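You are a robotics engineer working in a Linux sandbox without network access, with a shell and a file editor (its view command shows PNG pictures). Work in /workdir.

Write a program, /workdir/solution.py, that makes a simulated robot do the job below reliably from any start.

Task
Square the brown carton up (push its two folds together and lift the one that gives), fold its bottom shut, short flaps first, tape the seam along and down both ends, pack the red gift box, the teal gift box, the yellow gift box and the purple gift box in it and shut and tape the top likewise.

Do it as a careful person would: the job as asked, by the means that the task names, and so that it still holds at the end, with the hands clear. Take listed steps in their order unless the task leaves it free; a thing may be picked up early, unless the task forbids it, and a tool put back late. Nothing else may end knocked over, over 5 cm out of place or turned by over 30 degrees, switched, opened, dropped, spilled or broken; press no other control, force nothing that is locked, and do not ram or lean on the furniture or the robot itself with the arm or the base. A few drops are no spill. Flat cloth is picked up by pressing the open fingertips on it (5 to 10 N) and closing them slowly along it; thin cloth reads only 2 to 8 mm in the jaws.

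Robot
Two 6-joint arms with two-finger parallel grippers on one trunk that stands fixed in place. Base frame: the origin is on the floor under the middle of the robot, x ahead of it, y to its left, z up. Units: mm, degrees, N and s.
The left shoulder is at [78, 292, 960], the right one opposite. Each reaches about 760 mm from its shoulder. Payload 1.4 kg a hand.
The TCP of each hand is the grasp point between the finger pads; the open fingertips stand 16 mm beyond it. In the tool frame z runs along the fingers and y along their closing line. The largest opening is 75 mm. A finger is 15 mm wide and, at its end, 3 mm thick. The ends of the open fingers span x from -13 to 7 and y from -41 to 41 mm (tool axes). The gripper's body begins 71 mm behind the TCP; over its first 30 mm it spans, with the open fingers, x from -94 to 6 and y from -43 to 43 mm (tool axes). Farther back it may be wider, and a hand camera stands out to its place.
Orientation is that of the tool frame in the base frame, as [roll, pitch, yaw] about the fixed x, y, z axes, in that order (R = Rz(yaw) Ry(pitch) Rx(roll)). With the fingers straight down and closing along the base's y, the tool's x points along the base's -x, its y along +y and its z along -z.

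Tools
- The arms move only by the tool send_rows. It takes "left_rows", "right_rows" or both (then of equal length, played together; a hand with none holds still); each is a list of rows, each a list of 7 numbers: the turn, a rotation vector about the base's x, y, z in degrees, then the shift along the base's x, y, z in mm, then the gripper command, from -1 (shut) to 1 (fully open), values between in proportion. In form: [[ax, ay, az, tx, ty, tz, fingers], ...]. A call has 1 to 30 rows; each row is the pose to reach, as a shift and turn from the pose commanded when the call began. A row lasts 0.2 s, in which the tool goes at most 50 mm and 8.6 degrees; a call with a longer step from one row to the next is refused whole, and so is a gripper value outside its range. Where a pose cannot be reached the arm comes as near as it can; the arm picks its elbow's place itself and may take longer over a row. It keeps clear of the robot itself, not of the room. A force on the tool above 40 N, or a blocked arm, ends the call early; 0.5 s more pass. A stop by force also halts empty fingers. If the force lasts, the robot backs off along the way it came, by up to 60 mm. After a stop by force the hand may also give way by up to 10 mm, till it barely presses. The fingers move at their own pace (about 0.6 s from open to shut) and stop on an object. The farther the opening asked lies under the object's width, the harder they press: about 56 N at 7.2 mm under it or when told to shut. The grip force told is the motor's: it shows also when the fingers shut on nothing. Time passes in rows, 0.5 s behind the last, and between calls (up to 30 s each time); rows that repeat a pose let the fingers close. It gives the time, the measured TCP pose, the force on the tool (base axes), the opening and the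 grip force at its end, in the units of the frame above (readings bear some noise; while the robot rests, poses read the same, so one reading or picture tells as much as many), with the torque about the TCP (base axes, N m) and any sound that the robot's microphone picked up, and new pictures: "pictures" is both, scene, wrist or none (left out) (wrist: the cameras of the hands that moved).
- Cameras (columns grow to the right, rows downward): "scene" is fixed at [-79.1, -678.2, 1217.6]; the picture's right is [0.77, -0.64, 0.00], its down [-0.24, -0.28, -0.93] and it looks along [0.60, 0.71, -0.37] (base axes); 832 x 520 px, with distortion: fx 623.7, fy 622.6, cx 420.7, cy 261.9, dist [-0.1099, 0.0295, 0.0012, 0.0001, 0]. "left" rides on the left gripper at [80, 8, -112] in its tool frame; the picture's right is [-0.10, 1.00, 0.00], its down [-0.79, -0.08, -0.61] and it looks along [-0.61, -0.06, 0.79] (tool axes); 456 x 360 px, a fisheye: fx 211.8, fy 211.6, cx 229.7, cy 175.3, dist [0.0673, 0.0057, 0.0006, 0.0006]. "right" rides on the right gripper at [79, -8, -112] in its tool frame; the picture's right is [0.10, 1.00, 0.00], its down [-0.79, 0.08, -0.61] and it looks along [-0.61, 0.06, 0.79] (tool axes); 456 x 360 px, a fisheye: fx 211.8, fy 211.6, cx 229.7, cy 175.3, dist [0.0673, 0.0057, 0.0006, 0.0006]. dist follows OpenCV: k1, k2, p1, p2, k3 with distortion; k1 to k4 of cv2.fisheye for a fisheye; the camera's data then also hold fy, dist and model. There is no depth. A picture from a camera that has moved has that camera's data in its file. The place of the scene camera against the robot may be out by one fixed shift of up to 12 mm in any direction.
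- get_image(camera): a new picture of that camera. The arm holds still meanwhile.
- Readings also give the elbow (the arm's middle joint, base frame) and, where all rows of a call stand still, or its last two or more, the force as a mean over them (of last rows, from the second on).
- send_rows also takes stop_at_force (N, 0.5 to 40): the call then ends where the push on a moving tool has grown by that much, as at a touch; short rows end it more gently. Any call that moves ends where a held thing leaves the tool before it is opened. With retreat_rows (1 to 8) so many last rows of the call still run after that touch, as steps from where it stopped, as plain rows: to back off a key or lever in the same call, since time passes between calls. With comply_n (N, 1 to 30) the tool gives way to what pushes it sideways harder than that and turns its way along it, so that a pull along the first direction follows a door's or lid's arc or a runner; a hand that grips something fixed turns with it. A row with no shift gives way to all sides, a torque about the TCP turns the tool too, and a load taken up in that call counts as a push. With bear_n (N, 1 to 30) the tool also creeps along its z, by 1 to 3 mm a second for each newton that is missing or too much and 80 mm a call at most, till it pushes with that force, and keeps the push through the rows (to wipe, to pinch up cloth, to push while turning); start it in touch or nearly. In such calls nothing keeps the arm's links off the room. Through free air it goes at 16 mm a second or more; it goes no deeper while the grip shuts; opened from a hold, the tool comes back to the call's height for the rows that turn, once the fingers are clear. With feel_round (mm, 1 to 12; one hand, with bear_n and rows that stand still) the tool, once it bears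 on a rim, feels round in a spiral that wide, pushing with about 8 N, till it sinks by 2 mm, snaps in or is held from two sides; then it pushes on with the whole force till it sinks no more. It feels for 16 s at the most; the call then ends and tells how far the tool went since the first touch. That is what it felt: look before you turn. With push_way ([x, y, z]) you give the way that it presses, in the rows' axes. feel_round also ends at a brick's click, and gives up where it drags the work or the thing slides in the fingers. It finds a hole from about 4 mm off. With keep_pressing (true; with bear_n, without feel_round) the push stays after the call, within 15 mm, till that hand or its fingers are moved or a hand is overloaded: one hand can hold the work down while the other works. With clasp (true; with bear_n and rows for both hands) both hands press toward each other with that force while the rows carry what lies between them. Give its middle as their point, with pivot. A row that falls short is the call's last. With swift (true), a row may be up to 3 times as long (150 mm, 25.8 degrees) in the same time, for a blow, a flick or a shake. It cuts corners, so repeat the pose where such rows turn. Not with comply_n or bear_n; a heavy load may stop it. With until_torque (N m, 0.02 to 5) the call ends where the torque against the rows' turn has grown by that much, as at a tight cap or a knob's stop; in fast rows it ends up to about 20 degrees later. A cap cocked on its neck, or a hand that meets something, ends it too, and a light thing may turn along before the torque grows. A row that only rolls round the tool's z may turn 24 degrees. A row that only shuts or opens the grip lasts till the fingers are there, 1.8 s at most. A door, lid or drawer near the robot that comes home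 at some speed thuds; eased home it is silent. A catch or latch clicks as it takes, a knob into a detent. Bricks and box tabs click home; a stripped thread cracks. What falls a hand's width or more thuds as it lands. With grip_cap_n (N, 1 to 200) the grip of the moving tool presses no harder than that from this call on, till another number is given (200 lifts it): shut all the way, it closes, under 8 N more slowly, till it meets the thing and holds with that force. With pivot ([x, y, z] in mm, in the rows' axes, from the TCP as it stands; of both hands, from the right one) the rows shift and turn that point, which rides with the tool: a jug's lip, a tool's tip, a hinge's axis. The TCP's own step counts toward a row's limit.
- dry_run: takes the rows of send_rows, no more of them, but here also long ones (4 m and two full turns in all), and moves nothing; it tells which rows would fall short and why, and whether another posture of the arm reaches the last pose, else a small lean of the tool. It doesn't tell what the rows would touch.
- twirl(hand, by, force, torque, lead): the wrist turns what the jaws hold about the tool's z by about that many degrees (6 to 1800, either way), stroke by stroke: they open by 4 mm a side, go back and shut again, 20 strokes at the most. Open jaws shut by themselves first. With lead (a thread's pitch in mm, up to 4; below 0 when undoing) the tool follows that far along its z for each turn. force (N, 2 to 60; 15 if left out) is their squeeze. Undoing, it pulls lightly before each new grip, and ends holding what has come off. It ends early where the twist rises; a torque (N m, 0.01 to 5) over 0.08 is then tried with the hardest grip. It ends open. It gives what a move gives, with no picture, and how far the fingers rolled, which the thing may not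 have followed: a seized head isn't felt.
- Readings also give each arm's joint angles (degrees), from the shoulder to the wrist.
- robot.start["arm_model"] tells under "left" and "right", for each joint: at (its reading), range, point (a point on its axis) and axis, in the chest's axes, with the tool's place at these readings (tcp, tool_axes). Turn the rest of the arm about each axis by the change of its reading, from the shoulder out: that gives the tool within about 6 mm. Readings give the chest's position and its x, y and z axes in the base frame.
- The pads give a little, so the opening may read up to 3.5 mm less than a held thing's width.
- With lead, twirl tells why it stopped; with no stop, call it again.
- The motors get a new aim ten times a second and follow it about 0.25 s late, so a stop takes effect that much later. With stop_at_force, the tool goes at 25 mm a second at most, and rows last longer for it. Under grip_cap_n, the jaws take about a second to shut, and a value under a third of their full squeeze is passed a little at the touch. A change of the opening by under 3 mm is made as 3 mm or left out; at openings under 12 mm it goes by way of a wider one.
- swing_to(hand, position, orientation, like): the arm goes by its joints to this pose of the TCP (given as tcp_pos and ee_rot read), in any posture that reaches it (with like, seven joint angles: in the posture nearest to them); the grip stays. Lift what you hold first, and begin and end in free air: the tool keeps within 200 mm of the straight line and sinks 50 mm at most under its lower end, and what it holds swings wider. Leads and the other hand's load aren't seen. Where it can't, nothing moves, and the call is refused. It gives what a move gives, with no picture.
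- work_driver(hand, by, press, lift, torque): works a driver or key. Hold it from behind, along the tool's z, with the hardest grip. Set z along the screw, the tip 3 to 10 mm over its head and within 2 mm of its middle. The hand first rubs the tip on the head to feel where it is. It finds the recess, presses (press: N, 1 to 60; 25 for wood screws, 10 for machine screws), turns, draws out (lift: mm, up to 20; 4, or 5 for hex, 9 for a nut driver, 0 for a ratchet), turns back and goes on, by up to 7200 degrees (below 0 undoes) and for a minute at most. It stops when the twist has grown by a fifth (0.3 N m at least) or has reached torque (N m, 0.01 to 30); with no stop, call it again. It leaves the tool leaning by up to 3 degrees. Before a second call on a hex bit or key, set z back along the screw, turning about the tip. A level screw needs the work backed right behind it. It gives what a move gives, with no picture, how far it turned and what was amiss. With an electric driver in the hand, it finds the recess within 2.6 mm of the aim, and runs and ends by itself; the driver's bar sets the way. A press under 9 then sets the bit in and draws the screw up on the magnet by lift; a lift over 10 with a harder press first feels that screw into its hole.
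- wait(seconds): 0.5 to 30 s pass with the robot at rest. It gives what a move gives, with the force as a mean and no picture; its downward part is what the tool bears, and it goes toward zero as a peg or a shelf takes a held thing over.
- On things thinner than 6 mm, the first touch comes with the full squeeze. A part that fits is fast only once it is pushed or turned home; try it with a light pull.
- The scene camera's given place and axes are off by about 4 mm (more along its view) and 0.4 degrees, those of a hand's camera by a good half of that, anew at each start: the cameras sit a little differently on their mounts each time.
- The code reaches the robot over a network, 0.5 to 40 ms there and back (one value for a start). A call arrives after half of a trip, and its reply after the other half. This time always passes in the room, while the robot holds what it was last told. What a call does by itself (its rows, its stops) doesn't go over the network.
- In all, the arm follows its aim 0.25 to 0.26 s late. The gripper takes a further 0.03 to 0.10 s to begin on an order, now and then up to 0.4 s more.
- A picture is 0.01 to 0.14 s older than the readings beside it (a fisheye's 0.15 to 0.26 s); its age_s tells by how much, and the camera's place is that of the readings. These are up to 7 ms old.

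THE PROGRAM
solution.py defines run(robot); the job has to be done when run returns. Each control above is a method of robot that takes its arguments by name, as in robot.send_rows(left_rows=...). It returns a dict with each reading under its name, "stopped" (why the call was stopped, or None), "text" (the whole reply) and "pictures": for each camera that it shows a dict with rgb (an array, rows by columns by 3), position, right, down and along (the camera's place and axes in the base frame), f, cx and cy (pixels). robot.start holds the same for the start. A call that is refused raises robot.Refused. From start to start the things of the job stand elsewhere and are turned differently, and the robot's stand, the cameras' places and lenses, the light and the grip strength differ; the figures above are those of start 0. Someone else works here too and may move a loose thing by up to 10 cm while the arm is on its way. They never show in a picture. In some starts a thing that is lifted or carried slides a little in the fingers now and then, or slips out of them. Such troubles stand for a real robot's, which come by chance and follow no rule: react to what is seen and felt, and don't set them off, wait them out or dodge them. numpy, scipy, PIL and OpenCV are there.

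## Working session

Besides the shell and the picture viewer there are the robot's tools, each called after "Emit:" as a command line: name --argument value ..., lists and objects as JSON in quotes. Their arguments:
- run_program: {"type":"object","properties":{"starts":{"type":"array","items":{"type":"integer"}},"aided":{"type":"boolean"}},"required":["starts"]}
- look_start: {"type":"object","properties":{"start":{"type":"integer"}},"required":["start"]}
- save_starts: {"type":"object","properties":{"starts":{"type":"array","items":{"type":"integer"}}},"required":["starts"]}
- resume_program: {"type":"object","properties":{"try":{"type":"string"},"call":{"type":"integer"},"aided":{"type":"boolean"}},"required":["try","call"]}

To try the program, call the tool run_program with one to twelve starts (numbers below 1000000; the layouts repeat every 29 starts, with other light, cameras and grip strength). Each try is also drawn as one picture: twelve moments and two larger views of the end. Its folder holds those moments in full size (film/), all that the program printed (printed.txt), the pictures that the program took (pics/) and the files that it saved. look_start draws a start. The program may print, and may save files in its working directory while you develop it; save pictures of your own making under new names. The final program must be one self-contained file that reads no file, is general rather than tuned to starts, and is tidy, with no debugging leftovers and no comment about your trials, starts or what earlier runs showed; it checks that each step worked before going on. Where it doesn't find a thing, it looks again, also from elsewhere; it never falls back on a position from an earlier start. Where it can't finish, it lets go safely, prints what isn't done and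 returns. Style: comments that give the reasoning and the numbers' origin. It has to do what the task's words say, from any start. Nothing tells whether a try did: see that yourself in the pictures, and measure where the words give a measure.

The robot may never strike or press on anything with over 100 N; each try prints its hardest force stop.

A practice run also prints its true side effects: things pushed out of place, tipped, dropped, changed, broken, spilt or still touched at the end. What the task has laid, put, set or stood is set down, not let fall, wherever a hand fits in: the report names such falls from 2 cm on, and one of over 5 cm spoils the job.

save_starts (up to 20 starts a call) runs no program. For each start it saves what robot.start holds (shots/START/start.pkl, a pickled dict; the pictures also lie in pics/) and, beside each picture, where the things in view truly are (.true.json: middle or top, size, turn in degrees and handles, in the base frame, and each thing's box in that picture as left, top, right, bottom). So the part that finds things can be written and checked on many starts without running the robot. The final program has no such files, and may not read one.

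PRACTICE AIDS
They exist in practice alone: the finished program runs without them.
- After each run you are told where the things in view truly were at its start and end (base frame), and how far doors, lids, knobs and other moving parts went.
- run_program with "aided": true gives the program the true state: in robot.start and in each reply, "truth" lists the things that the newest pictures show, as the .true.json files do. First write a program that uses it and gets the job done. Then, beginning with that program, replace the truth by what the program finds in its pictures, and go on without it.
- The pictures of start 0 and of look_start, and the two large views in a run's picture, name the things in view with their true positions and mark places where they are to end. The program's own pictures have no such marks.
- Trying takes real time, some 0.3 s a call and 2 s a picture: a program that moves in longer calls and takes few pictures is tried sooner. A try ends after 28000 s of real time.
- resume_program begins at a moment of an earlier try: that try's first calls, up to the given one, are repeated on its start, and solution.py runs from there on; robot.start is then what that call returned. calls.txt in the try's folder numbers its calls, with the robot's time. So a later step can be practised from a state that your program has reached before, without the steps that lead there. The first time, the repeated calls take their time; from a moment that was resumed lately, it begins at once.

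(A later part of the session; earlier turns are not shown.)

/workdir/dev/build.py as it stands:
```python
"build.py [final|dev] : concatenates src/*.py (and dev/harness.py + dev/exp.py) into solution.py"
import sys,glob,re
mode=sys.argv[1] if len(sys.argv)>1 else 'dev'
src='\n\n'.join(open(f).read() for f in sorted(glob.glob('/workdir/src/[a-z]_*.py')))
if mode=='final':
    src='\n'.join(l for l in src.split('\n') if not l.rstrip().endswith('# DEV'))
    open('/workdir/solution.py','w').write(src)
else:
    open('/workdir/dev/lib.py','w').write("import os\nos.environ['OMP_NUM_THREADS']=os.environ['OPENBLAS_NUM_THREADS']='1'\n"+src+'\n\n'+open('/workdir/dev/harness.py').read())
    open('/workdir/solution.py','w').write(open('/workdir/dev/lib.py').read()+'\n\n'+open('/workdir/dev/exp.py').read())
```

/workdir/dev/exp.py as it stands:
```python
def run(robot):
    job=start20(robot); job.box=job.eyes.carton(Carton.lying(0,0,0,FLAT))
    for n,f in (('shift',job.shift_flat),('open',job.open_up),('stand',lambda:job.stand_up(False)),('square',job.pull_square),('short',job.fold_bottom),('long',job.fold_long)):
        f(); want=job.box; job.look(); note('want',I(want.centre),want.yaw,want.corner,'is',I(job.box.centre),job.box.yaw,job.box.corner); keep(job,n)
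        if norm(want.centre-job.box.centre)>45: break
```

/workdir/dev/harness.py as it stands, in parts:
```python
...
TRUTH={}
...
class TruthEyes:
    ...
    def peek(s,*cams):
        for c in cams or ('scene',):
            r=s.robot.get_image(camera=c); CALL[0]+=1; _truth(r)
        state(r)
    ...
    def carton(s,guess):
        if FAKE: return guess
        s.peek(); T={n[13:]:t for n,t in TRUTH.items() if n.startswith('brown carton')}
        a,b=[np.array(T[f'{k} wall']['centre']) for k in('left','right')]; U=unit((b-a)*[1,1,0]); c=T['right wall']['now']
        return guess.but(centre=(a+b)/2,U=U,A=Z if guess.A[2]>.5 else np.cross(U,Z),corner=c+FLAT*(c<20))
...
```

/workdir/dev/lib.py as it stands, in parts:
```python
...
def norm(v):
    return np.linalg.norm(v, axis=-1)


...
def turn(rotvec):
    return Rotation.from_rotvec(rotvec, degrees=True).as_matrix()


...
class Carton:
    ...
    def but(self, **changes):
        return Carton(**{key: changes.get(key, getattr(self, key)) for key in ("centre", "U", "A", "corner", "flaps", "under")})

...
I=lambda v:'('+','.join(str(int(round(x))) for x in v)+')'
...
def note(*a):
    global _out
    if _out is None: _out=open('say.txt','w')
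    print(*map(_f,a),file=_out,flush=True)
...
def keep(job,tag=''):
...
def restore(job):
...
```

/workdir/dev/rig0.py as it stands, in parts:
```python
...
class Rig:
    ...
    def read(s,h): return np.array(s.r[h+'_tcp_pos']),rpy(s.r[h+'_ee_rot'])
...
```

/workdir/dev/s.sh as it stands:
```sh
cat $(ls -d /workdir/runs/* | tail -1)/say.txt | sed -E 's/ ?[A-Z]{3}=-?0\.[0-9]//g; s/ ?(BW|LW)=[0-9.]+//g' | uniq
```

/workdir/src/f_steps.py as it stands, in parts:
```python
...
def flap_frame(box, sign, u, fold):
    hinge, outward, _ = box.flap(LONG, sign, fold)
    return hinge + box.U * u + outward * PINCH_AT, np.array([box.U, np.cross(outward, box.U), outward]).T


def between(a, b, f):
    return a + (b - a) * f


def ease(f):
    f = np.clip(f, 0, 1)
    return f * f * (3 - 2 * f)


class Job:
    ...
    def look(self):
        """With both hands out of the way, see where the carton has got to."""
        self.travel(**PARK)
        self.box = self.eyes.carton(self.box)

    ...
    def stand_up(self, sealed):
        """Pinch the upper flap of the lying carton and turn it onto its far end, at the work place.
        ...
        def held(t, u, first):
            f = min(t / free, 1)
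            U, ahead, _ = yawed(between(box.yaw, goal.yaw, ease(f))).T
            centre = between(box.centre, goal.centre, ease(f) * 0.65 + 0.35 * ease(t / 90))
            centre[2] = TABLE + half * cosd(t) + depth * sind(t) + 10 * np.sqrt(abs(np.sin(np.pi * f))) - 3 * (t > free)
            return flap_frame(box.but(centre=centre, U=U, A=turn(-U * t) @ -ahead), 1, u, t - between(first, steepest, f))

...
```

Emit:
resume_program --try "054_start20" --call 18 --aided true

```text
start 20: the program crashed; ended at 56 s after 3 calls; force stops 0; side effects: none; picture: runs/055_start20/film.png
truly, at the start (base frame, mm): red gift box middle [485.0, 70.0, 786.0], turned 89.0 degrees; brown carton inside top [358.0, -156.0, 818.0], turned -84.0 degrees; teal gift box middle [492.0, 170.0, 786.0], turned 82.0 degrees; yellow gift box middle [385.0, 77.0, 786.0], turned 84.0 degrees; purple gift box middle [393.0, 177.0, 786.0], turned 91.0 degrees; brown carton left bottom flap middle [314.0, -126.0, 748.0], turned to 0.0 degrees (shut 90.0, open 0.0); brown carton front bottom flap middle [314.0, -161.0, 742.0], turned to 0.0 degrees (shut 90.0, open 0.0); brown carton left wall middle [399.0, -117.0, 748.0], turned to 2.0 degrees (shut 90.0, open 0.0); brown carton back bottom flap middle [331.0, -310.0, 751.0], turned to 0.0 degrees (shut 90.0, open 0.0); brown carton back wall middle [419.0, -301.0, 751.0], turned to 178.0 degrees (shut 90.0, open 0.0); brown carton right bottom flap middle [338.0, -345.0, 744.0], turned to -0.0 degrees (shut 90.0, open 0.0); brown carton left top flap middle [483.0, -107.0, 748.0], turned to 0.0 degrees (shut 90.0, open 0.0); brown carton front top flap middle [491.0, -142.0, 742.0], turned to 0.0 degrees (shut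 90.0, open 0.0); brown carton right wall middle [423.0, -336.0, 744.0], turned to 2.0 degrees (shut 90.0, open 0.0); gift board middle [439.0, 123.0, 744.0], turned 86.0 degrees; brown carton back top flap middle [507.0, -291.0, 751.0], turned to 0.0 degrees (shut 90.0, open 0.0)
truly, at the end (base frame, mm): red gift box middle [485.0, 70.0, 786.0], turned 89.0 degrees; brown carton inside top [358.0, -156.0, 818.0], turned -84.0 degrees; teal gift box middle [492.0, 170.0, 786.0], turned 82.0 degrees; yellow gift box middle [385.0, 77.0, 786.0], turned 84.0 degrees; purple gift box middle [393.0, 177.0, 786.0], turned 91.0 degrees; brown carton back bottom flap middle [331.0, -310.0, 751.0], turned to 0.0 degrees (shut 90.0, open 0.0); brown carton right bottom flap middle [338.0, -345.0, 744.0], turned to -0.0 degrees (shut 90.0, open 0.0); brown carton right wall middle [423.0, -336.0, 744.0], turned to 2.0 degrees (shut 90.0, open 0.0); brown carton back wall middle [419.0, -301.0, 751.0], turned to 178.0 degrees (shut 90.0, open 0.0); red tape gun middle [460.0, -529.0, 777.0], turned -10.0 degrees; brown carton right top flap middle [507.0, -326.0, 744.0], turned to -0.0 degrees (shut 90.0, open 0.0); brown carton back top flap middle [507.0, -291.0, 751.0], turned to 0.0 degrees (shut 90.0, open 0.0); brown carton front bottom flap middle [314.0, -161.0, 742.0], turned to 0.0 degrees (shut 90.0, open 0.0); tape board middle [461.0, -534.0, 744.0], turned -100.0 degrees; gift board middle [439.0, 123.0, 744.0], turned 86.0 degrees; brown carton left bottom flap middle [314.0, -126.0, 748.0], turned to 0.0 degrees (shut 90.0, open 0.0)
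truly, parts that move: brown carton left bottom flap turns from 90 (shut) to 0 (open) degrees: 0 at the start, 0 to 0 on the way, 0 at the end; brown carton front bottom flap turns from 90 (shut) to 0 (open) degrees: 0 at the start, 0 to 0 on the way, 0 at the end; brown carton left wall turns from 90 (shut) to 0 (open) degrees: 2 at the start, 2 to 2 on the way, 2 at the end; brown carton back bottom flap turns from 90 (shut) to 0 (open) degrees: 0 at the start, 0 to 0 on the way, 0 at the end; brown carton back wall turns from 90 (shut) to 0 (open) degrees: 178 at the start, 178 to 178 on the way, 178 at the end; brown carton right bottom flap turns from 90 (shut) to 0 (open) degrees: -0 at the start, -0 to -0 on the way, -0 at the end; brown carton left top flap turns from 90 (shut) to 0 (open) degrees: 0 at the start, 0 to 0 on the way, 0 at the end; brown carton front top flap turns from 90 (shut) to 0 (open) degrees: 0 at the start, 0 to 0 on the way, 0 at the end
Traceback (most recent call last):
  File "solution.py", line 1047, in run
    job=start20(robot); job.box=job.eyes.carton(Carton.lying(0,0,0,FLAT))
                                ~~~~~~~~~~~~~~~^^^^^^^^^^^^^^^^^^^^^^^^^^
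  File "solution.py", line 1006, in carton
    a,b=[np.array(T[f'{k} wall']['centre']) for k in('left','right')]; U=unit((b-a)*[1,1,0]); c=T['right wall']['now']
                  ~^^^^^^^^^^^^^
KeyError: 'left wall'
```

```bash
cd /workdir && python3 - <<'EOF'
s=open('/workdir/dev/harness.py').read()
s=s.replace("        s.peek(); T={n[13:]","""        n0=CALL[0]
        for c in ('scene','right','left'):
            s.peek(c)
            if all(TRUTH.get(f'brown carton {k} wall',{'call':-1})['call']>n0 for k in('left','right')): break
        T={n[13:]""")
open('/workdir/dev/harness.py','w').write(s)
EOF
sed -i 's/job.box=job.eyes.carton(Carton.lying(0,0,0,FLAT))/job.box=Carton.lying(402,-151,-84,FLAT); job.look()/' dev/exp.py; python3 dev/build.py
```

```text
(no output)
```

Emit:
resume_program --try "054_start20" --call 18 --aided true

```text
start 20: the program ran to its end; ended at 162 s after 50 calls; force stops 0; side effects: none; picture: runs/056_start20/film.png
truly, at the start (base frame, mm): red gift box middle [485.0, 70.0, 786.0], turned 89.0 degrees; brown carton inside top [358.0, -156.0, 818.0], turned -84.0 degrees; teal gift box middle [492.0, 170.0, 786.0], turned 82.0 degrees; yellow gift box middle [385.0, 77.0, 786.0], turned 84.0 degrees; purple gift box middle [393.0, 177.0, 786.0], turned 91.0 degrees; brown carton left bottom flap middle [314.0, -126.0, 748.0], turned to 0.0 degrees (shut 90.0, open 0.0); brown carton front bottom flap middle [314.0, -161.0, 742.0], turned to 0.0 degrees (shut 90.0, open 0.0); brown carton left wall middle [399.0, -117.0, 748.0], turned to 2.0 degrees (shut 90.0, open 0.0); brown carton back bottom flap middle [331.0, -310.0, 751.0], turned to 0.0 degrees (shut 90.0, open 0.0); brown carton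 back wall middle [419.0, -301.0, 751.0], turned to 178.0 degrees (shut 90.0, open 0.0); brown carton right bottom flap middle [338.0, -345.0, 744.0], turned to -0.0 degrees (shut 90.0, open 0.0); brown carton left top flap middle [483.0, -107.0, 748.0], turned to 0.0 degrees (shut 90.0, open 0.0); brown carton front top flap middle [491.0, -142.0, 742.0], turned to 0.0 degrees (shut 90.0, open 0.0); brown carton right wall middle [423.0, -336.0, 744.0], turned to 2.0 degrees (shut 90.0, open 0.0); gift board middle [439.0, 123.0, 744.0], turned 86.0 degrees; brown carton back top flap middle [507.0, -291.0, 751.0], turned to 0.0 degrees (shut 90.0, open 0.0)
truly, at the end (base frame, mm): brown carton middle [424.0, -116.0, 866.0], turned -52.0 degrees; red gift box middle [485.0, 70.0, 786.0], turned 89.0 degrees; brown carton inside top [485.0, -70.0, 911.0], turned -52.0 degrees; teal gift box middle [492.0, 170.0, 786.0], turned 82.0 degrees; yellow gift box middle [385.0, 77.0, 786.0], turned 84.0 degrees; purple gift box middle [393.0, 177.0, 786.0], turned 91.0 degrees; brown carton front bottom flap middle [424.0, -116.0, 955.0], turned to -0.0 degrees (shut 90.0, open 0.0); brown carton left bottom flap middle [433.0, -17.0, 951.0], turned to 0.0 degrees (shut 90.0, open 0.0); brown carton left wall middle [433.0, -17.0, 866.0], turned to 59.3 degrees (shut 90.0, open 0.0); brown carton front top flap middle [425.0, -116.0, 778.0], turned to 1.2 degrees (shut 90.0, open 0.0); brown carton left top flap middle [433.0, -17.0, 782.0], turned to -1.0 degrees (shut 90.0, open 0.0); brown carton back bottom flap middle [576.0, -97.0, 955.0], turned to 1.4 degrees (shut 90.0, open 0.0); brown carton right bottom flap middle [568.0, -196.0, 951.0], turned to -1.2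 degrees (shut 90.0, open 0.0); gift board middle [439.0, 123.0, 744.0], turned 86.0 degrees; brown carton back wall middle [576.0, -96.0, 866.0], turned to 120.7 degrees (shut 90.0, open 0.0); brown carton right wall middle [568.0, -195.0, 866.0], turned to 59.3 degrees (shut 90.0, open 0.0)
truly, parts that move: brown carton left bottom flap turns from 90 (shut) to 0 (open) degrees: 0 at the start, 0 to 0 on the way, 0 at the end; brown carton front bottom flap turns from 90 (shut) to 0 (open) degrees: 0 at the start, -0.1 to 0 on the way, -0 at the end; brown carton left wall turns from 90 (shut) to 0 (open) degrees: 2 at the start, 2 to 117.2 on the way, 59.3 at the end; brown carton back bottom flap turns from 90 (shut) to 0 (open) degrees: 0 at the start, -17.2 to 10.6 on the way, 1.4 at the end; brown carton back wall turns from 90 (shut) to 0 (open) degrees: 178 at the start, 62.8 to 178 on the way, 120.7 at the end; brown carton right bottom flap turns from 90 (shut) to 0 (open) degrees: -0 at the start, -2.9 to -0 on the way, -1.2 at the end; brown carton left top flap turns from 90 (shut) to 0 (open) degrees: 0 at the start, -1 to 0 on the way, -1 at the end; brown carton front top flap turns from 90 (shut) to 0 (open) degrees: 0 at the start, 0 to 6.8 on the way, 1.2 at the end
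```

```bash
cd /workdir && sh dev/s.sh | cut -c1-170
```

```text
19 55s l(292,299,1002) e(0,0,0) F(0,0,0) o75 r(295,-379,997) e(0,0,0) F(0,0,0) o75  
20 56s  
travel {'left': (198, 64), 'right': (512, 101)}
21 59s l(-468,243,63) e(2,0,-2) F(0,0,0) o75 r(-128,243,98) e(3,-1,-2) F(0,0,0) o75  
      (411,-226,746)y-84 RW=2 t0
lie 2368.5 0.0 450.0 -120.0 -84.0
travel {'right': (317, 31)}
23 62s r(-2,49,-49) e(-2,3,-3) F(0,-2,0) o75  
24 63s r(-1,16,-47) e(-2,3,-1) F(0,-2,0) o75  
25 64s r(1,14,-47) e(0,1,-1) F(0,-2,0) o75  
26 66s r(1,6,-48) e(0,5,-1) F(0,-12,0) o75  
27 68s r(-23,7,-83) e(4,6,14) F(-1,-12,-3) o75  
28 69s r(-27,7,-91) e(0,6,6) F(-1,-12,-4) o75  
29 72s r(-26,47,-94) e(1,-4,2) F(0,2,0) o75  
travel {'left': (74, 90), 'right': (397, 45)}
30 74s r(-106,243,150) e(0,-1,-1) F(0,1,0) o75  
      (447,-198,746)y-85 RW=2 t0
want (458,-195,746) -84.0 2.1 is (447,-198,746) -85.3 4.1
32 75s  
=== KEPT shift at call 32
choose left 2.8 4.4 [[-0.08 0.99 -0.07] [0.58 -0.01 -0.81]]
travel {'right': (585, 48), 'left': (672, 6)}
33 83s l(-78,55,95) e(-3,1,0) F(0,0,0) o0 r(197,68,-11) e(0,3,1) F(-1,-1,0) o75  
34 84s l(-74,20,93) e(1,4,0) F(0,-1,-1) o0 r(198,38,-11) e(1,3,0) F(-1,-1,0) o75  
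35 85s l(-75,16,94) e(-1,-1,0) F(0,0,-1) o0 r(198,35,-12) e(1,0,0) F(-1,-1,0) o75  
36 87s l(-76,0,94) e(-1,-1,1) F(0,-1,-1) o0 r(197,-1,-12) e(0,0,0) F(-1,-1,0) o75  
37 89s l(-75,2,73) e(0,1,1) F(0,-1,-1) o0 r(197,-2,-12) e(0,6,-1) F(-1,-3,0) o75  
38 92s l(-75,-1,75) e(0,4,2) F(1,-11,-2) o0  
39 95s r(182,-2,-14) e(5,7,-3) F(-4,-5,0) o75  
40 98s r(170,55,-15) e(12,-7,-3) F(-3,2,0) o75  
      (452,-192,774)y-86 RW=24 t0
42 103s r(-24,122,-13) e(1,-3,-1) F(-1,-1,0) o75  
43 112s  
      (444,-88,810)y-85 RW=117 t0
45 116s r(130,92,-13) e(-5,0,-1) F(0,0,0) o75  
46 118s l(-76,34,112) e(-1,-6,-2) F(0,1,1) o0 r(178,142,-3) e(-2,-3,-2) F(0,0,0) o75  
travel {'left': (1504, 20), 'right': (598, 25)}
47 128s l(-404,183,113) e(0,3,-1) F(0,-2,0) o75 r(189,103,-4) e(254,-77,-146) F(0,0,0) o75  
48 130s r(-66,180,140) e(-2,0,-2) F(0,0,0) o75  
      (449,-152,812)y-85 RW=67 t0
want (444,-159,809) -85.3 61.6 is (449,-152,812) -85.4 66.7
50 131s  
=== KEPT open at call 50
spot [ 445. -135.  744.] 11.2
stand 4.4 8.8 -25 26 [[0.98 0 0.17] [0 -1 -0] [0.17 -0 -0.98]]
travel {'right': (603, 16)}
51 138s r(-6,110,103) e(-2,3,-1) F(0,-1,-3) o46  
52 139s r(-5,94,103) e(-1,3,0) F(0,-1,-3) o46  
53 140s r(-4,91,103) e(0,0,0) F(0,-1,-2) o46  
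54 142s r(6,69,61) e(1,0,1) F(1,-1,-2) o46  
      (449,-152,812)y-85 RW=67 t0
56 144s r(5,99,53) e(0,3,-2) F(0,-2,0) o3  
pinch [3.1]
      (454,-150,816)y-88 BBF=-17 RW=62 t5
58 147s r(10,191,-6) e(-3,-2,-1) F(0,0,0) o3  
      (443,-142,872)y-72 BBF=-8 RW=62 t40
60 150s r(-24,207,-84) e(-4,3,-6) F(1,-1,0) o3  
      (461,-132,884)y-54 BBF=-6 RW=61 t68
62 152s r(-39,184,-119) e(-4,26,-19) F(1,-5,0) o3  
      (484,-120,874)y-54 BBF=11 FTF=7 RBF=-3 RW=60 t81
64 153s r(-38,154,-111) e(1,-6,-3) F(0,1,1) o44  
65 155s r(-39,218,-107) e(1,2,0) F(0,-1,0) o44  
travel {'left': (74, 89), 'right': (617, 35)}
66 161s r(-151,-140,79) e(0,-1,2) F(-1,0,-2) o75  
      (500,-106,866)y-53 RW=59 t90
want (452,-144,867) -52.0 66.7 is (500,-106,866) -52.8 59.3
68 162s  
=== KEPT stand at call 68
```

```bash
cd /workdir && python3 - <<'EOF'
s=open('/workdir/src/f_steps.py').read()
a=s.index("            centre = between(box.centre, goal.centre, ease(f) * 0.65"); b=s.index("            return flap_frame(box.but(centre=centre, U=U, A=turn")
s=s[:a]+'''            edge = between(box.centre - box.A * depth - Z * half, goal.centre - goal.N * half - Z * depth, ease(f))
            lift = 10 * np.sqrt(abs(np.sin(np.pi * f))) - 3 * (t > free)
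            centre = edge + turn(-U * t) @ (Z * half - ahead * depth) + Z * lift
'''+s[b:]
open('/workdir/src/f_steps.py','w').write(s)
EOF
cat > dev/exp.py <<'EOF'
def run(robot):
    job=Job(robot); restore(job)
    for n,f in (('stand',lambda:job.stand_up(False)),('square',job.pull_square),('short',job.fold_bottom),('long',job.fold_long)):
        f(); want=job.box; job.look(); note('want',I(want.centre),want.yaw,want.corner,'is',I(job.box.centre),job.box.yaw,job.box.corner); keep(job,n)
        if norm(want.centre-job.box.centre)>45: break
EOF
python3 dev/build.py; grep -c . runs/056_start20/calls.txt; sed -n 48,52p runs/056_start20/calls.txt | cut -c1-100
```

```text
68
48 130.2 s send_rows
49 130.2 s get_image
50 131.2 s wait
51 138.0 s send_rows
52 139.1 s send_rows
```

Emit:
resume_program --try "056_start20" --call 50 --aided true

```text
start 20: the program ran to its end; ended at 309 s after 75 calls; force stops 0; side effects: none; picture: runs/057_start20/film.png
truly, at the start (base frame, mm): red gift box middle [485.0, 70.0, 786.0], turned 89.0 degrees; brown carton inside top [358.0, -156.0, 818.0], turned -84.0 degrees; teal gift box middle [492.0, 170.0, 786.0], turned 82.0 degrees; yellow gift box middle [385.0, 77.0, 786.0], turned 84.0 degrees; purple gift box middle [393.0, 177.0, 786.0], turned 91.0 degrees; brown carton left bottom flap middle [314.0, -126.0, 748.0], turned to 0.0 degrees (shut 90.0, open 0.0); brown carton front bottom flap middle [314.0, -161.0, 742.0], turned to 0.0 degrees (shut 90.0, open 0.0); brown carton left wall middle [399.0, -117.0, 748.0], turned to 2.0 degrees (shut 90.0, open 0.0); brown carton back bottom flap middle [331.0, -310.0, 751.0], turned to 0.0 degrees (shut 90.0, open 0.0); brown carton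 back wall middle [419.0, -301.0, 751.0], turned to 178.0 degrees (shut 90.0, open 0.0); brown carton right bottom flap middle [338.0, -345.0, 744.0], turned to -0.0 degrees (shut 90.0, open 0.0); brown carton left top flap middle [483.0, -107.0, 748.0], turned to 0.0 degrees (shut 90.0, open 0.0); brown carton front top flap middle [491.0, -142.0, 742.0], turned to 0.0 degrees (shut 90.0, open 0.0); brown carton right wall middle [423.0, -336.0, 744.0], turned to 2.0 degrees (shut 90.0, open 0.0); gift board middle [439.0, 123.0, 744.0], turned 86.0 degrees; brown carton back top flap middle [507.0, -291.0, 751.0], turned to 0.0 degrees (shut 90.0, open 0.0)
truly, at the end (base frame, mm): brown carton middle [391.0, -192.0, 866.0], turned -54.0 degrees; red gift box middle [485.0, 70.0, 786.0], turned 89.0 degrees; brown carton inside top [453.0, -146.0, 911.0], turned -54.0 degrees; teal gift box middle [492.0, 170.0, 786.0], turned 82.0 degrees; yellow gift box middle [385.0, 77.0, 786.0], turned 84.0 degrees; purple gift box middle [393.0, 177.0, 786.0], turned 91.0 degrees; brown carton left bottom flap middle [409.0, -88.0, 912.0], turned to 91.4 degrees (shut 90.0, open 0.0); brown carton front bottom flap middle [415.0, -174.0, 940.0], turned to 52.8 degrees (shut 90.0, open 0.0); brown carton left wall middle [387.0, -57.0, 866.0], turned to 89.3 degrees (shut 90.0, open 0.0); brown carton back bottom flap middle [491.0, -120.0, 940.0], turned to 52.6 degrees (shut 90.0, open 0.0); brown carton left top flap middle [387.0, -57.0, 782.0], turned to 0.0 degrees (shut 90.0, open 0.0); brown carton right bottom flap middle [497.0, -206.0, 915.0], turned to 87.6 degrees (shut 90.0, open 0.0); brown carton front top flap middle [391.0, -191.0, 778.0], turned to 0.9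 degrees (shut 90.0, open 0.0); brown carton back wall middle [516.0, -102.0, 866.0], turned to 90.7 degrees (shut 90.0, open 0.0); brown carton right wall middle [519.0, -237.0, 866.0], turned to 89.3 degrees (shut 90.0, open 0.0); gift board middle [439.0, 123.0, 744.0], turned 86.0 degrees
truly, parts that move: brown carton left bottom flap turns from 90 (shut) to 0 (open) degrees: 0 at the start, 0 to 151.3 on the way, 91.4 at the end; brown carton front bottom flap turns from 90 (shut) to 0 (open) degrees: 0 at the start, -0.1 to 90.4 on the way, 52.8 at the end; brown carton left wall turns from 90 (shut) to 0 (open) degrees: 2 at the start, 2 to 135 on the way, 89.3 at the end; brown carton back bottom flap turns from 90 (shut) to 0 (open) degrees: 0 at the start, -17 to 90.4 on the way, 52.6 at the end; brown carton back wall turns from 90 (shut) to 0 (open) degrees: 178 at the start, 45 to 178 on the way, 90.7 at the end; brown carton right bottom flap turns from 90 (shut) to 0 (open) degrees: -0 at the start, -2.6 to 135.3 on the way, 87.6 at the end; brown carton left top flap turns from 90 (shut) to 0 (open) degrees: 0 at the start, 0 to 0 on the way, 0 at the end; brown carton front top flap turns from 90 (shut) to 0 (open) degrees: 0 at the start, -1.9 to 3 on the way, 0.9 at the end
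```

```bash
cd /workdir && sh dev/s.sh | cut -c1-170
```

```text
spot [ 445. -135.  744.] 11.2
stand 4.4 8.8 -25 26 [[0.98 0 0.17] [0 -1 -0] [0.17 -0 -0.98]]
travel {'right': (603, 16)}
51 138s l(-398,180,120) e(0,2,-1) F(0,-2,0) o75 r(-4,110,103) e(0,3,0) F(0,-1,-5) o46  
52 140s r(-5,94,103) e(-1,3,-1) F(0,-1,-2) o46  
53 140s r(-4,91,103) e(0,0,0) F(0,0,-1) o46  
54 143s r(4,70,61) e(-1,0,2) F(1,-1,-3) o46  
      (449,-152,812)y-85 RW=67 t0
56 145s r(4,99,54) e(0,3,-2) F(0,-2,0) o3  
pinch [3.4]
      (454,-151,816)y-87 BBF=-17 RW=62 t5
58 148s r(45,189,18) e(-3,-4,-2) F(0,1,1) o3  
      (422,-180,872)y-73 BBF=-8 RW=60 t40
60 151s r(9,204,-35) e(-2,1,-5) F(1,-1,0) o3  
      (413,-178,884)y-53 BBF=-4 RW=64 t71
62 154s r(-32,169,-101) e(3,11,0) F(1,-4,-3) o3  
      (455,-146,866)y-53 BBF=12 BTF=4 RBF=-3 RW=66 t90
64 155s r(-39,157,-109) e(0,-3,-1) F(0,0,0) o44  
65 156s r(-39,218,-107) e(1,2,0) F(0,0,0) o44  
travel {'left': (74, 89), 'right': (618, 35)}
66 164s l(-420,72,78) e(-1,0,1) F(0,0,-1) o75 r(-151,-140,78) e(1,-2,2) F(0,0,-1) o75  
      (446,-152,866)y-53 RW=65 t90
want (452,-144,867) -52.0 66.7 is (446,-152,866) -53.2 65.3
68 165s  
=== KEPT stand at call 68
spot [ 445. -135.  744.] 11.2
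both [24.38 0 0 32.38] -1.5 4.4 [[-0.42 0.57 -0.71] [0.42 -0.57 -0.71]] [[-0.49 0.66 -0.57] [0.34 -0.46 -0.82]]
travel {'right': (311, 22), 'left': (621, 16)}
69 175s l(-43,70,138) e(-4,0,2) F(0,0,-1) o45 r(37,-72,135) e(-2,-2,-1) F(0,0,0) o46  
70 176s l(-39,71,105) e(0,1,-4) F(0,0,1) o45 r(37,-69,107) e(-1,1,-2) F(0,0,1) o46  
71 177s l(-39,70,109) e(0,0,0) F(0,0,0) o45  
72 179s l(-39,70,62) e(0,0,1) F(0,0,0) o45 r(40,-69,63) e(1,1,2) F(0,0,0) o46  
73 181s l(-38,71,64) e(1,1,3) F(0,0,0) o3 r(39,-71,61) e(0,-1,0) F(0,0,0) o3  
pinch [2.6 2.6]
      (448,-152,866)y-53 RW=65 t90
75 186s l(-124,69,65) e(2,7,3) F(-3,0,0) o3 r(124,-44,66) e(3,-2,4) F(2,-1,-1) o3  
      (459,-144,868)y-52 RW=134 t89
77 187s l(-125,70,64) e(1,7,2) F(-6,1,0) o3 r(126,-44,66) e(5,-2,4) F(4,-2,0) o3  
78 197s  
      (460,-144,868)y-51 RW=135 t89
80 200s l(-75,86,64) e(-1,1,2) F(1,-1,0) o3 r(70,-67,62) e(2,-1,0) F(0,0,1) o3  
81 201s l(-74,87,64) e(0,2,2) F(1,-1,0) o3 r(70,-67,62) e(1,-1,-1) F(-1,0,1) o3  
      (454,-144,866)y-52 RW=91 t90
83 202s l(-74,85,64) e(1,0,2) F(1,0,0) o40 r(70,-67,62) e(1,-1,0) F(-1,0,1) o40  
84 204s l(-75,86,117) e(-1,1,0) F(0,0,0) o40 r(70,-66,118) e(1,-1,1) F(0,0,0) o40  
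travel {'left': (413, 26), 'right': (348, 41)}
85 213s l(-419,72,78) e(1,1,1) F(0,0,-1) o75 r(-151,-138,77) e(1,0,1) F(0,0,-1) o75  
      (454,-144,866)y-52 RW=91 t90
want (452,-144,867) -52.0 90.0 is (454,-144,866) -52.3 90.8
87 214s  
=== KEPT square at call 87
both [48.22 1 6 27.4] 10.2 -0.3 [[-0.54 0.4 -0.74] [0.49 -0.57 -0.67]] [[-0.86 -0.18 -0.49] [0.34 0.53 -0.78]]
travel {'right': (507, 21), 'left': (341, 24)}
88 225s l(-141,0,95) e(-1,0,1) F(1,0,0) o0 r(140,2,96) e(0,2,2) F(0,0,0) o0  
89 226s l(-136,0,57) e(1,1,3) F(1,0,-1) o0 r(136,1,54) e(0,1,0) F(0,1,0) o0  
90 229s l(-81,0,38) e(-4,-1,-4) F(4,0,-3) o0 r(85,-2,43) e(7,-1,1) F(-4,0,-4) o0  
      (454,-144,866)y-52 LBF=44 RBF=36 RW=90 t90
92 231s l(-66,0,3) e(-8,-1,-4) F(1,0,-5) o0 r(64,-2,5) e(6,-1,-1) F(-1,0,-4) o0  
      (454,-143,866)y-52 LBF=93 RBF=91 RW=90 t90
94 233s l(-67,1,-31) e(-2,1,-5) F(-1,0,-3) o0 r(72,-2,-23) e(7,-2,4) F(1,1,-5) o0  
      (454,-143,866)y-52 LBF=131 RBF=127 RW=90 t90
96 234s l(-77,1,-40) e(-2,1,-1) F(-2,0,-3) o0 r(75,2,-28) e(1,2,11) F(4,3,-8) o0  
      (454,-142,866)y-52 BTF=2 FBF=2 LBF=144 RBF=133 RW=90 t90
98 236s l(-81,1,-44) e(-4,1,-2) F(-2,0,-2) o0 r(78,5,-28) e(1,6,14) F(4,5,-10) o0  
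      (454,-142,866)y-52 BTF=2 FBF=4 LBF=150 RBF=135 RW=90 t90
100 246s  
101 249s l(-66,1,105) e(0,0,0) F(0,0,0) o0 r(65,-1,106) e(-1,0,1) F(0,0,0) o0  
travel {'left': (497, 24), 'right': (385, 39)}
102 258s l(-419,67,78) e(3,0,1) F(0,0,-1) o75 r(-152,-140,80) e(1,1,2) F(0,0,-2) o75  
      (454,-142,866)y-52 LBF=91 RBF=82 RW=89 t90
want (454,-144,866) -52.3 90.8 is (454,-142,866) -52.3 89.3
104 259s  
=== KEPT short at call 104
both [2.12 26 20 30.69] 13.7 7.8 [[-0.82 -0.56 -0.12] [0.49 -0.57 -0.67]] [[-0.36 -0.58 -0.73] [0.27 0.68 -0.68]]
travel {'right': (520, 35), 'left': (605, 9)}
105 271s l(-11,-112,119) e(-2,0,-1) F(0,0,0) o0 r(10,112,118) e(1,1,-1) F(0,0,0) o0  
106 272s l(-10,-112,94) e(-1,-1,4) F(1,0,-1) o0 r(10,110,86) e(1,-1,-3) F(0,0,0) o0  
107 273s l(-8,-104,78) e(1,0,1) F(1,0,-1) o0 r(8,104,75) e(-1,1,-1) F(0,-1,1) o0  
108 276s l(-12,-85,58) e(-3,12,-6) F(2,1,-7) o0 r(7,86,59) e(-2,-10,-5) F(0,-1,-5) o0  
109 277s l(-12,-71,55) e(-4,5,-7) F(1,2,-7) o0 r(7,72,56) e(-2,-4,-5) F(0,-3,-4) o0  
      (453,-142,866)y-52 BBF=16 FBF=20 LBF=91 RBF=82 RW=90 t90
111 278s l(-13,-71,55) e(-4,-12,-1) F(2,3,-6) o0 r(8,68,57) e(-1,10,2) F(1,-5,-3) o0  
      (452,-144,866)y-52 BBF=18 FBF=23 LBF=91 RBF=82 RW=90 t90
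113 280s l(-11,-64,50) e(-2,-27,11) F(4,6,-11) o0 r(13,58,54) e(4,21,15) F(0,-8,-7) o0  
      (451,-148,866)y-54 BBF=23 FBF=30 FTF=3 LBF=91 RBF=83 RW=90 t90
115 282s l(-17,-8,4) e(-8,20,-19) F(2,2,-8) o0 r(5,2,6) e(-4,-26,-18) F(0,-2,-6) o0  
      (452,-148,866)y-54 BBF=90 FBF=90 FTF=2 LBF=91 RBF=90 RW=89 t90
117 284s l(-12,-11,4) e(-3,14,0) F(4,-1,-10) o0 r(3,8,5) e(-6,-17,1) F(0,4,-11) o0  
      (456,-145,866)y-54 BBF=90 BTF=3 FBF=90 LBF=91 RBF=90 RW=89 t90
119 289s l(-10,-11,4) e(-1,13,0) F(4,-1,-10) o0 r(3,9,3) e(-6,-16,0) F(0,5,-15) o0  
      (456,-144,866)y-54 BBF=90 BTF=4 FBF=90 FTF=-2 LBF=91 RBF=91 RW=89 t90
121 293s l(-9,-68,96) e(0,0,-6) F(-1,0,1) o0 r(9,66,102) e(0,-1,1) F(0,0,0) o0  
travel {'left': (529, 10), 'right': (406, 54)}
122 304s l(-416,65,78) e(3,-1,1) F(0,0,-1) o75 r(10,72,107) e(160,215,30) F(0,0,0) o0  
123 308s r(-150,-142,80) e(0,0,2) F(0,0,-2) o75  
      (453,-147,866)y-54 BBF=53 FBF=53 LBF=91 RBF=88 RW=89 t90
want (454,-142,866) -52.3 89.3 is (453,-147,866) -53.7 89.3
125 309s  
=== KEPT long at call 125
```

```bash
cd /workdir && ls runs/057_start20/pics | tr '\n' ' '; cat dev/crop.py
```

```text
076_scene.json 076_scene.png 078_scene.json 078_scene.png 080_scene.json 080_scene.png 082_scene.json 082_scene.png 084_scene.json 084_scene.png 089_scene.json 089_scene.png 097_scene.json 097_scene.png 099_scene.json 099_scene.png 103_scene.json 103_scene.png 106_scene.json 106_scene.png 111_scene.json 111_scene.png 117_scene.json 117_scene.png 119_scene.json 119_scene.png 121_scene.json 121_scene.png 123_scene.json 123_scene.png 125_scene.json 125_scene.png 130_scene.json 130_scene.png 138_scene.json 138_scene.png 140_scene.json 140_scene.png 142_scene.json 142_scene.png 144_scene.json 144_scene.png 146_scene.json 146_scene.png 148_scene.json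 148_scene.png 153_scene.json 153_scene.png import sys,glob,cv2,numpy as np,os
# usage: crop.py RUN cam x0 x1 y0 y1 scale cols [from to]
run=sorted(glob.glob('/workdir/runs/*'))[-1] if sys.argv[1]=='L' else glob.glob(f'/workdir/runs/{int(sys.argv[1]):03d}_*')[0]
x0,x1,y0,y1=map(int,sys.argv[3:7]); k=float(sys.argv[7]); cols=int(sys.argv[8]); a,b=map(int,sys.argv[9:11]) if len(sys.argv)>9 else (1,9999); ims=[]
for f in sorted(glob.glob(f'{run}/pics/*_{sys.argv[2]}.png')):
    n=int(os.path.basename(f).split('_')[0])
    if a<=n<=b: im=cv2.resize(cv2.imread(f)[y0:y1,x0:x1],None,fx=k,fy=k,interpolation=cv2.INTER_CUBIC if k>1 else cv2.INTER_AREA); im=(255*(im/255.)**.85).astype(np.uint8); cv2.putText(im,str(n),(3,15),0,.5,(0,255,0),1); ims.append(im)
print(len(ims))
while len(ims)%cols: ims.append(np.zeros_like(ims[0]))
cv2.imwrite('/workdir/dev/z.png',np.vstack([np.hstack(ims[k:k+cols]) for k in range(0,len(ims),cols)]))
```

```bash
cd /workdir && python3 dev/crop.py L scene 300 640 40 360 1.0 3 117 146
```

```text
11
```

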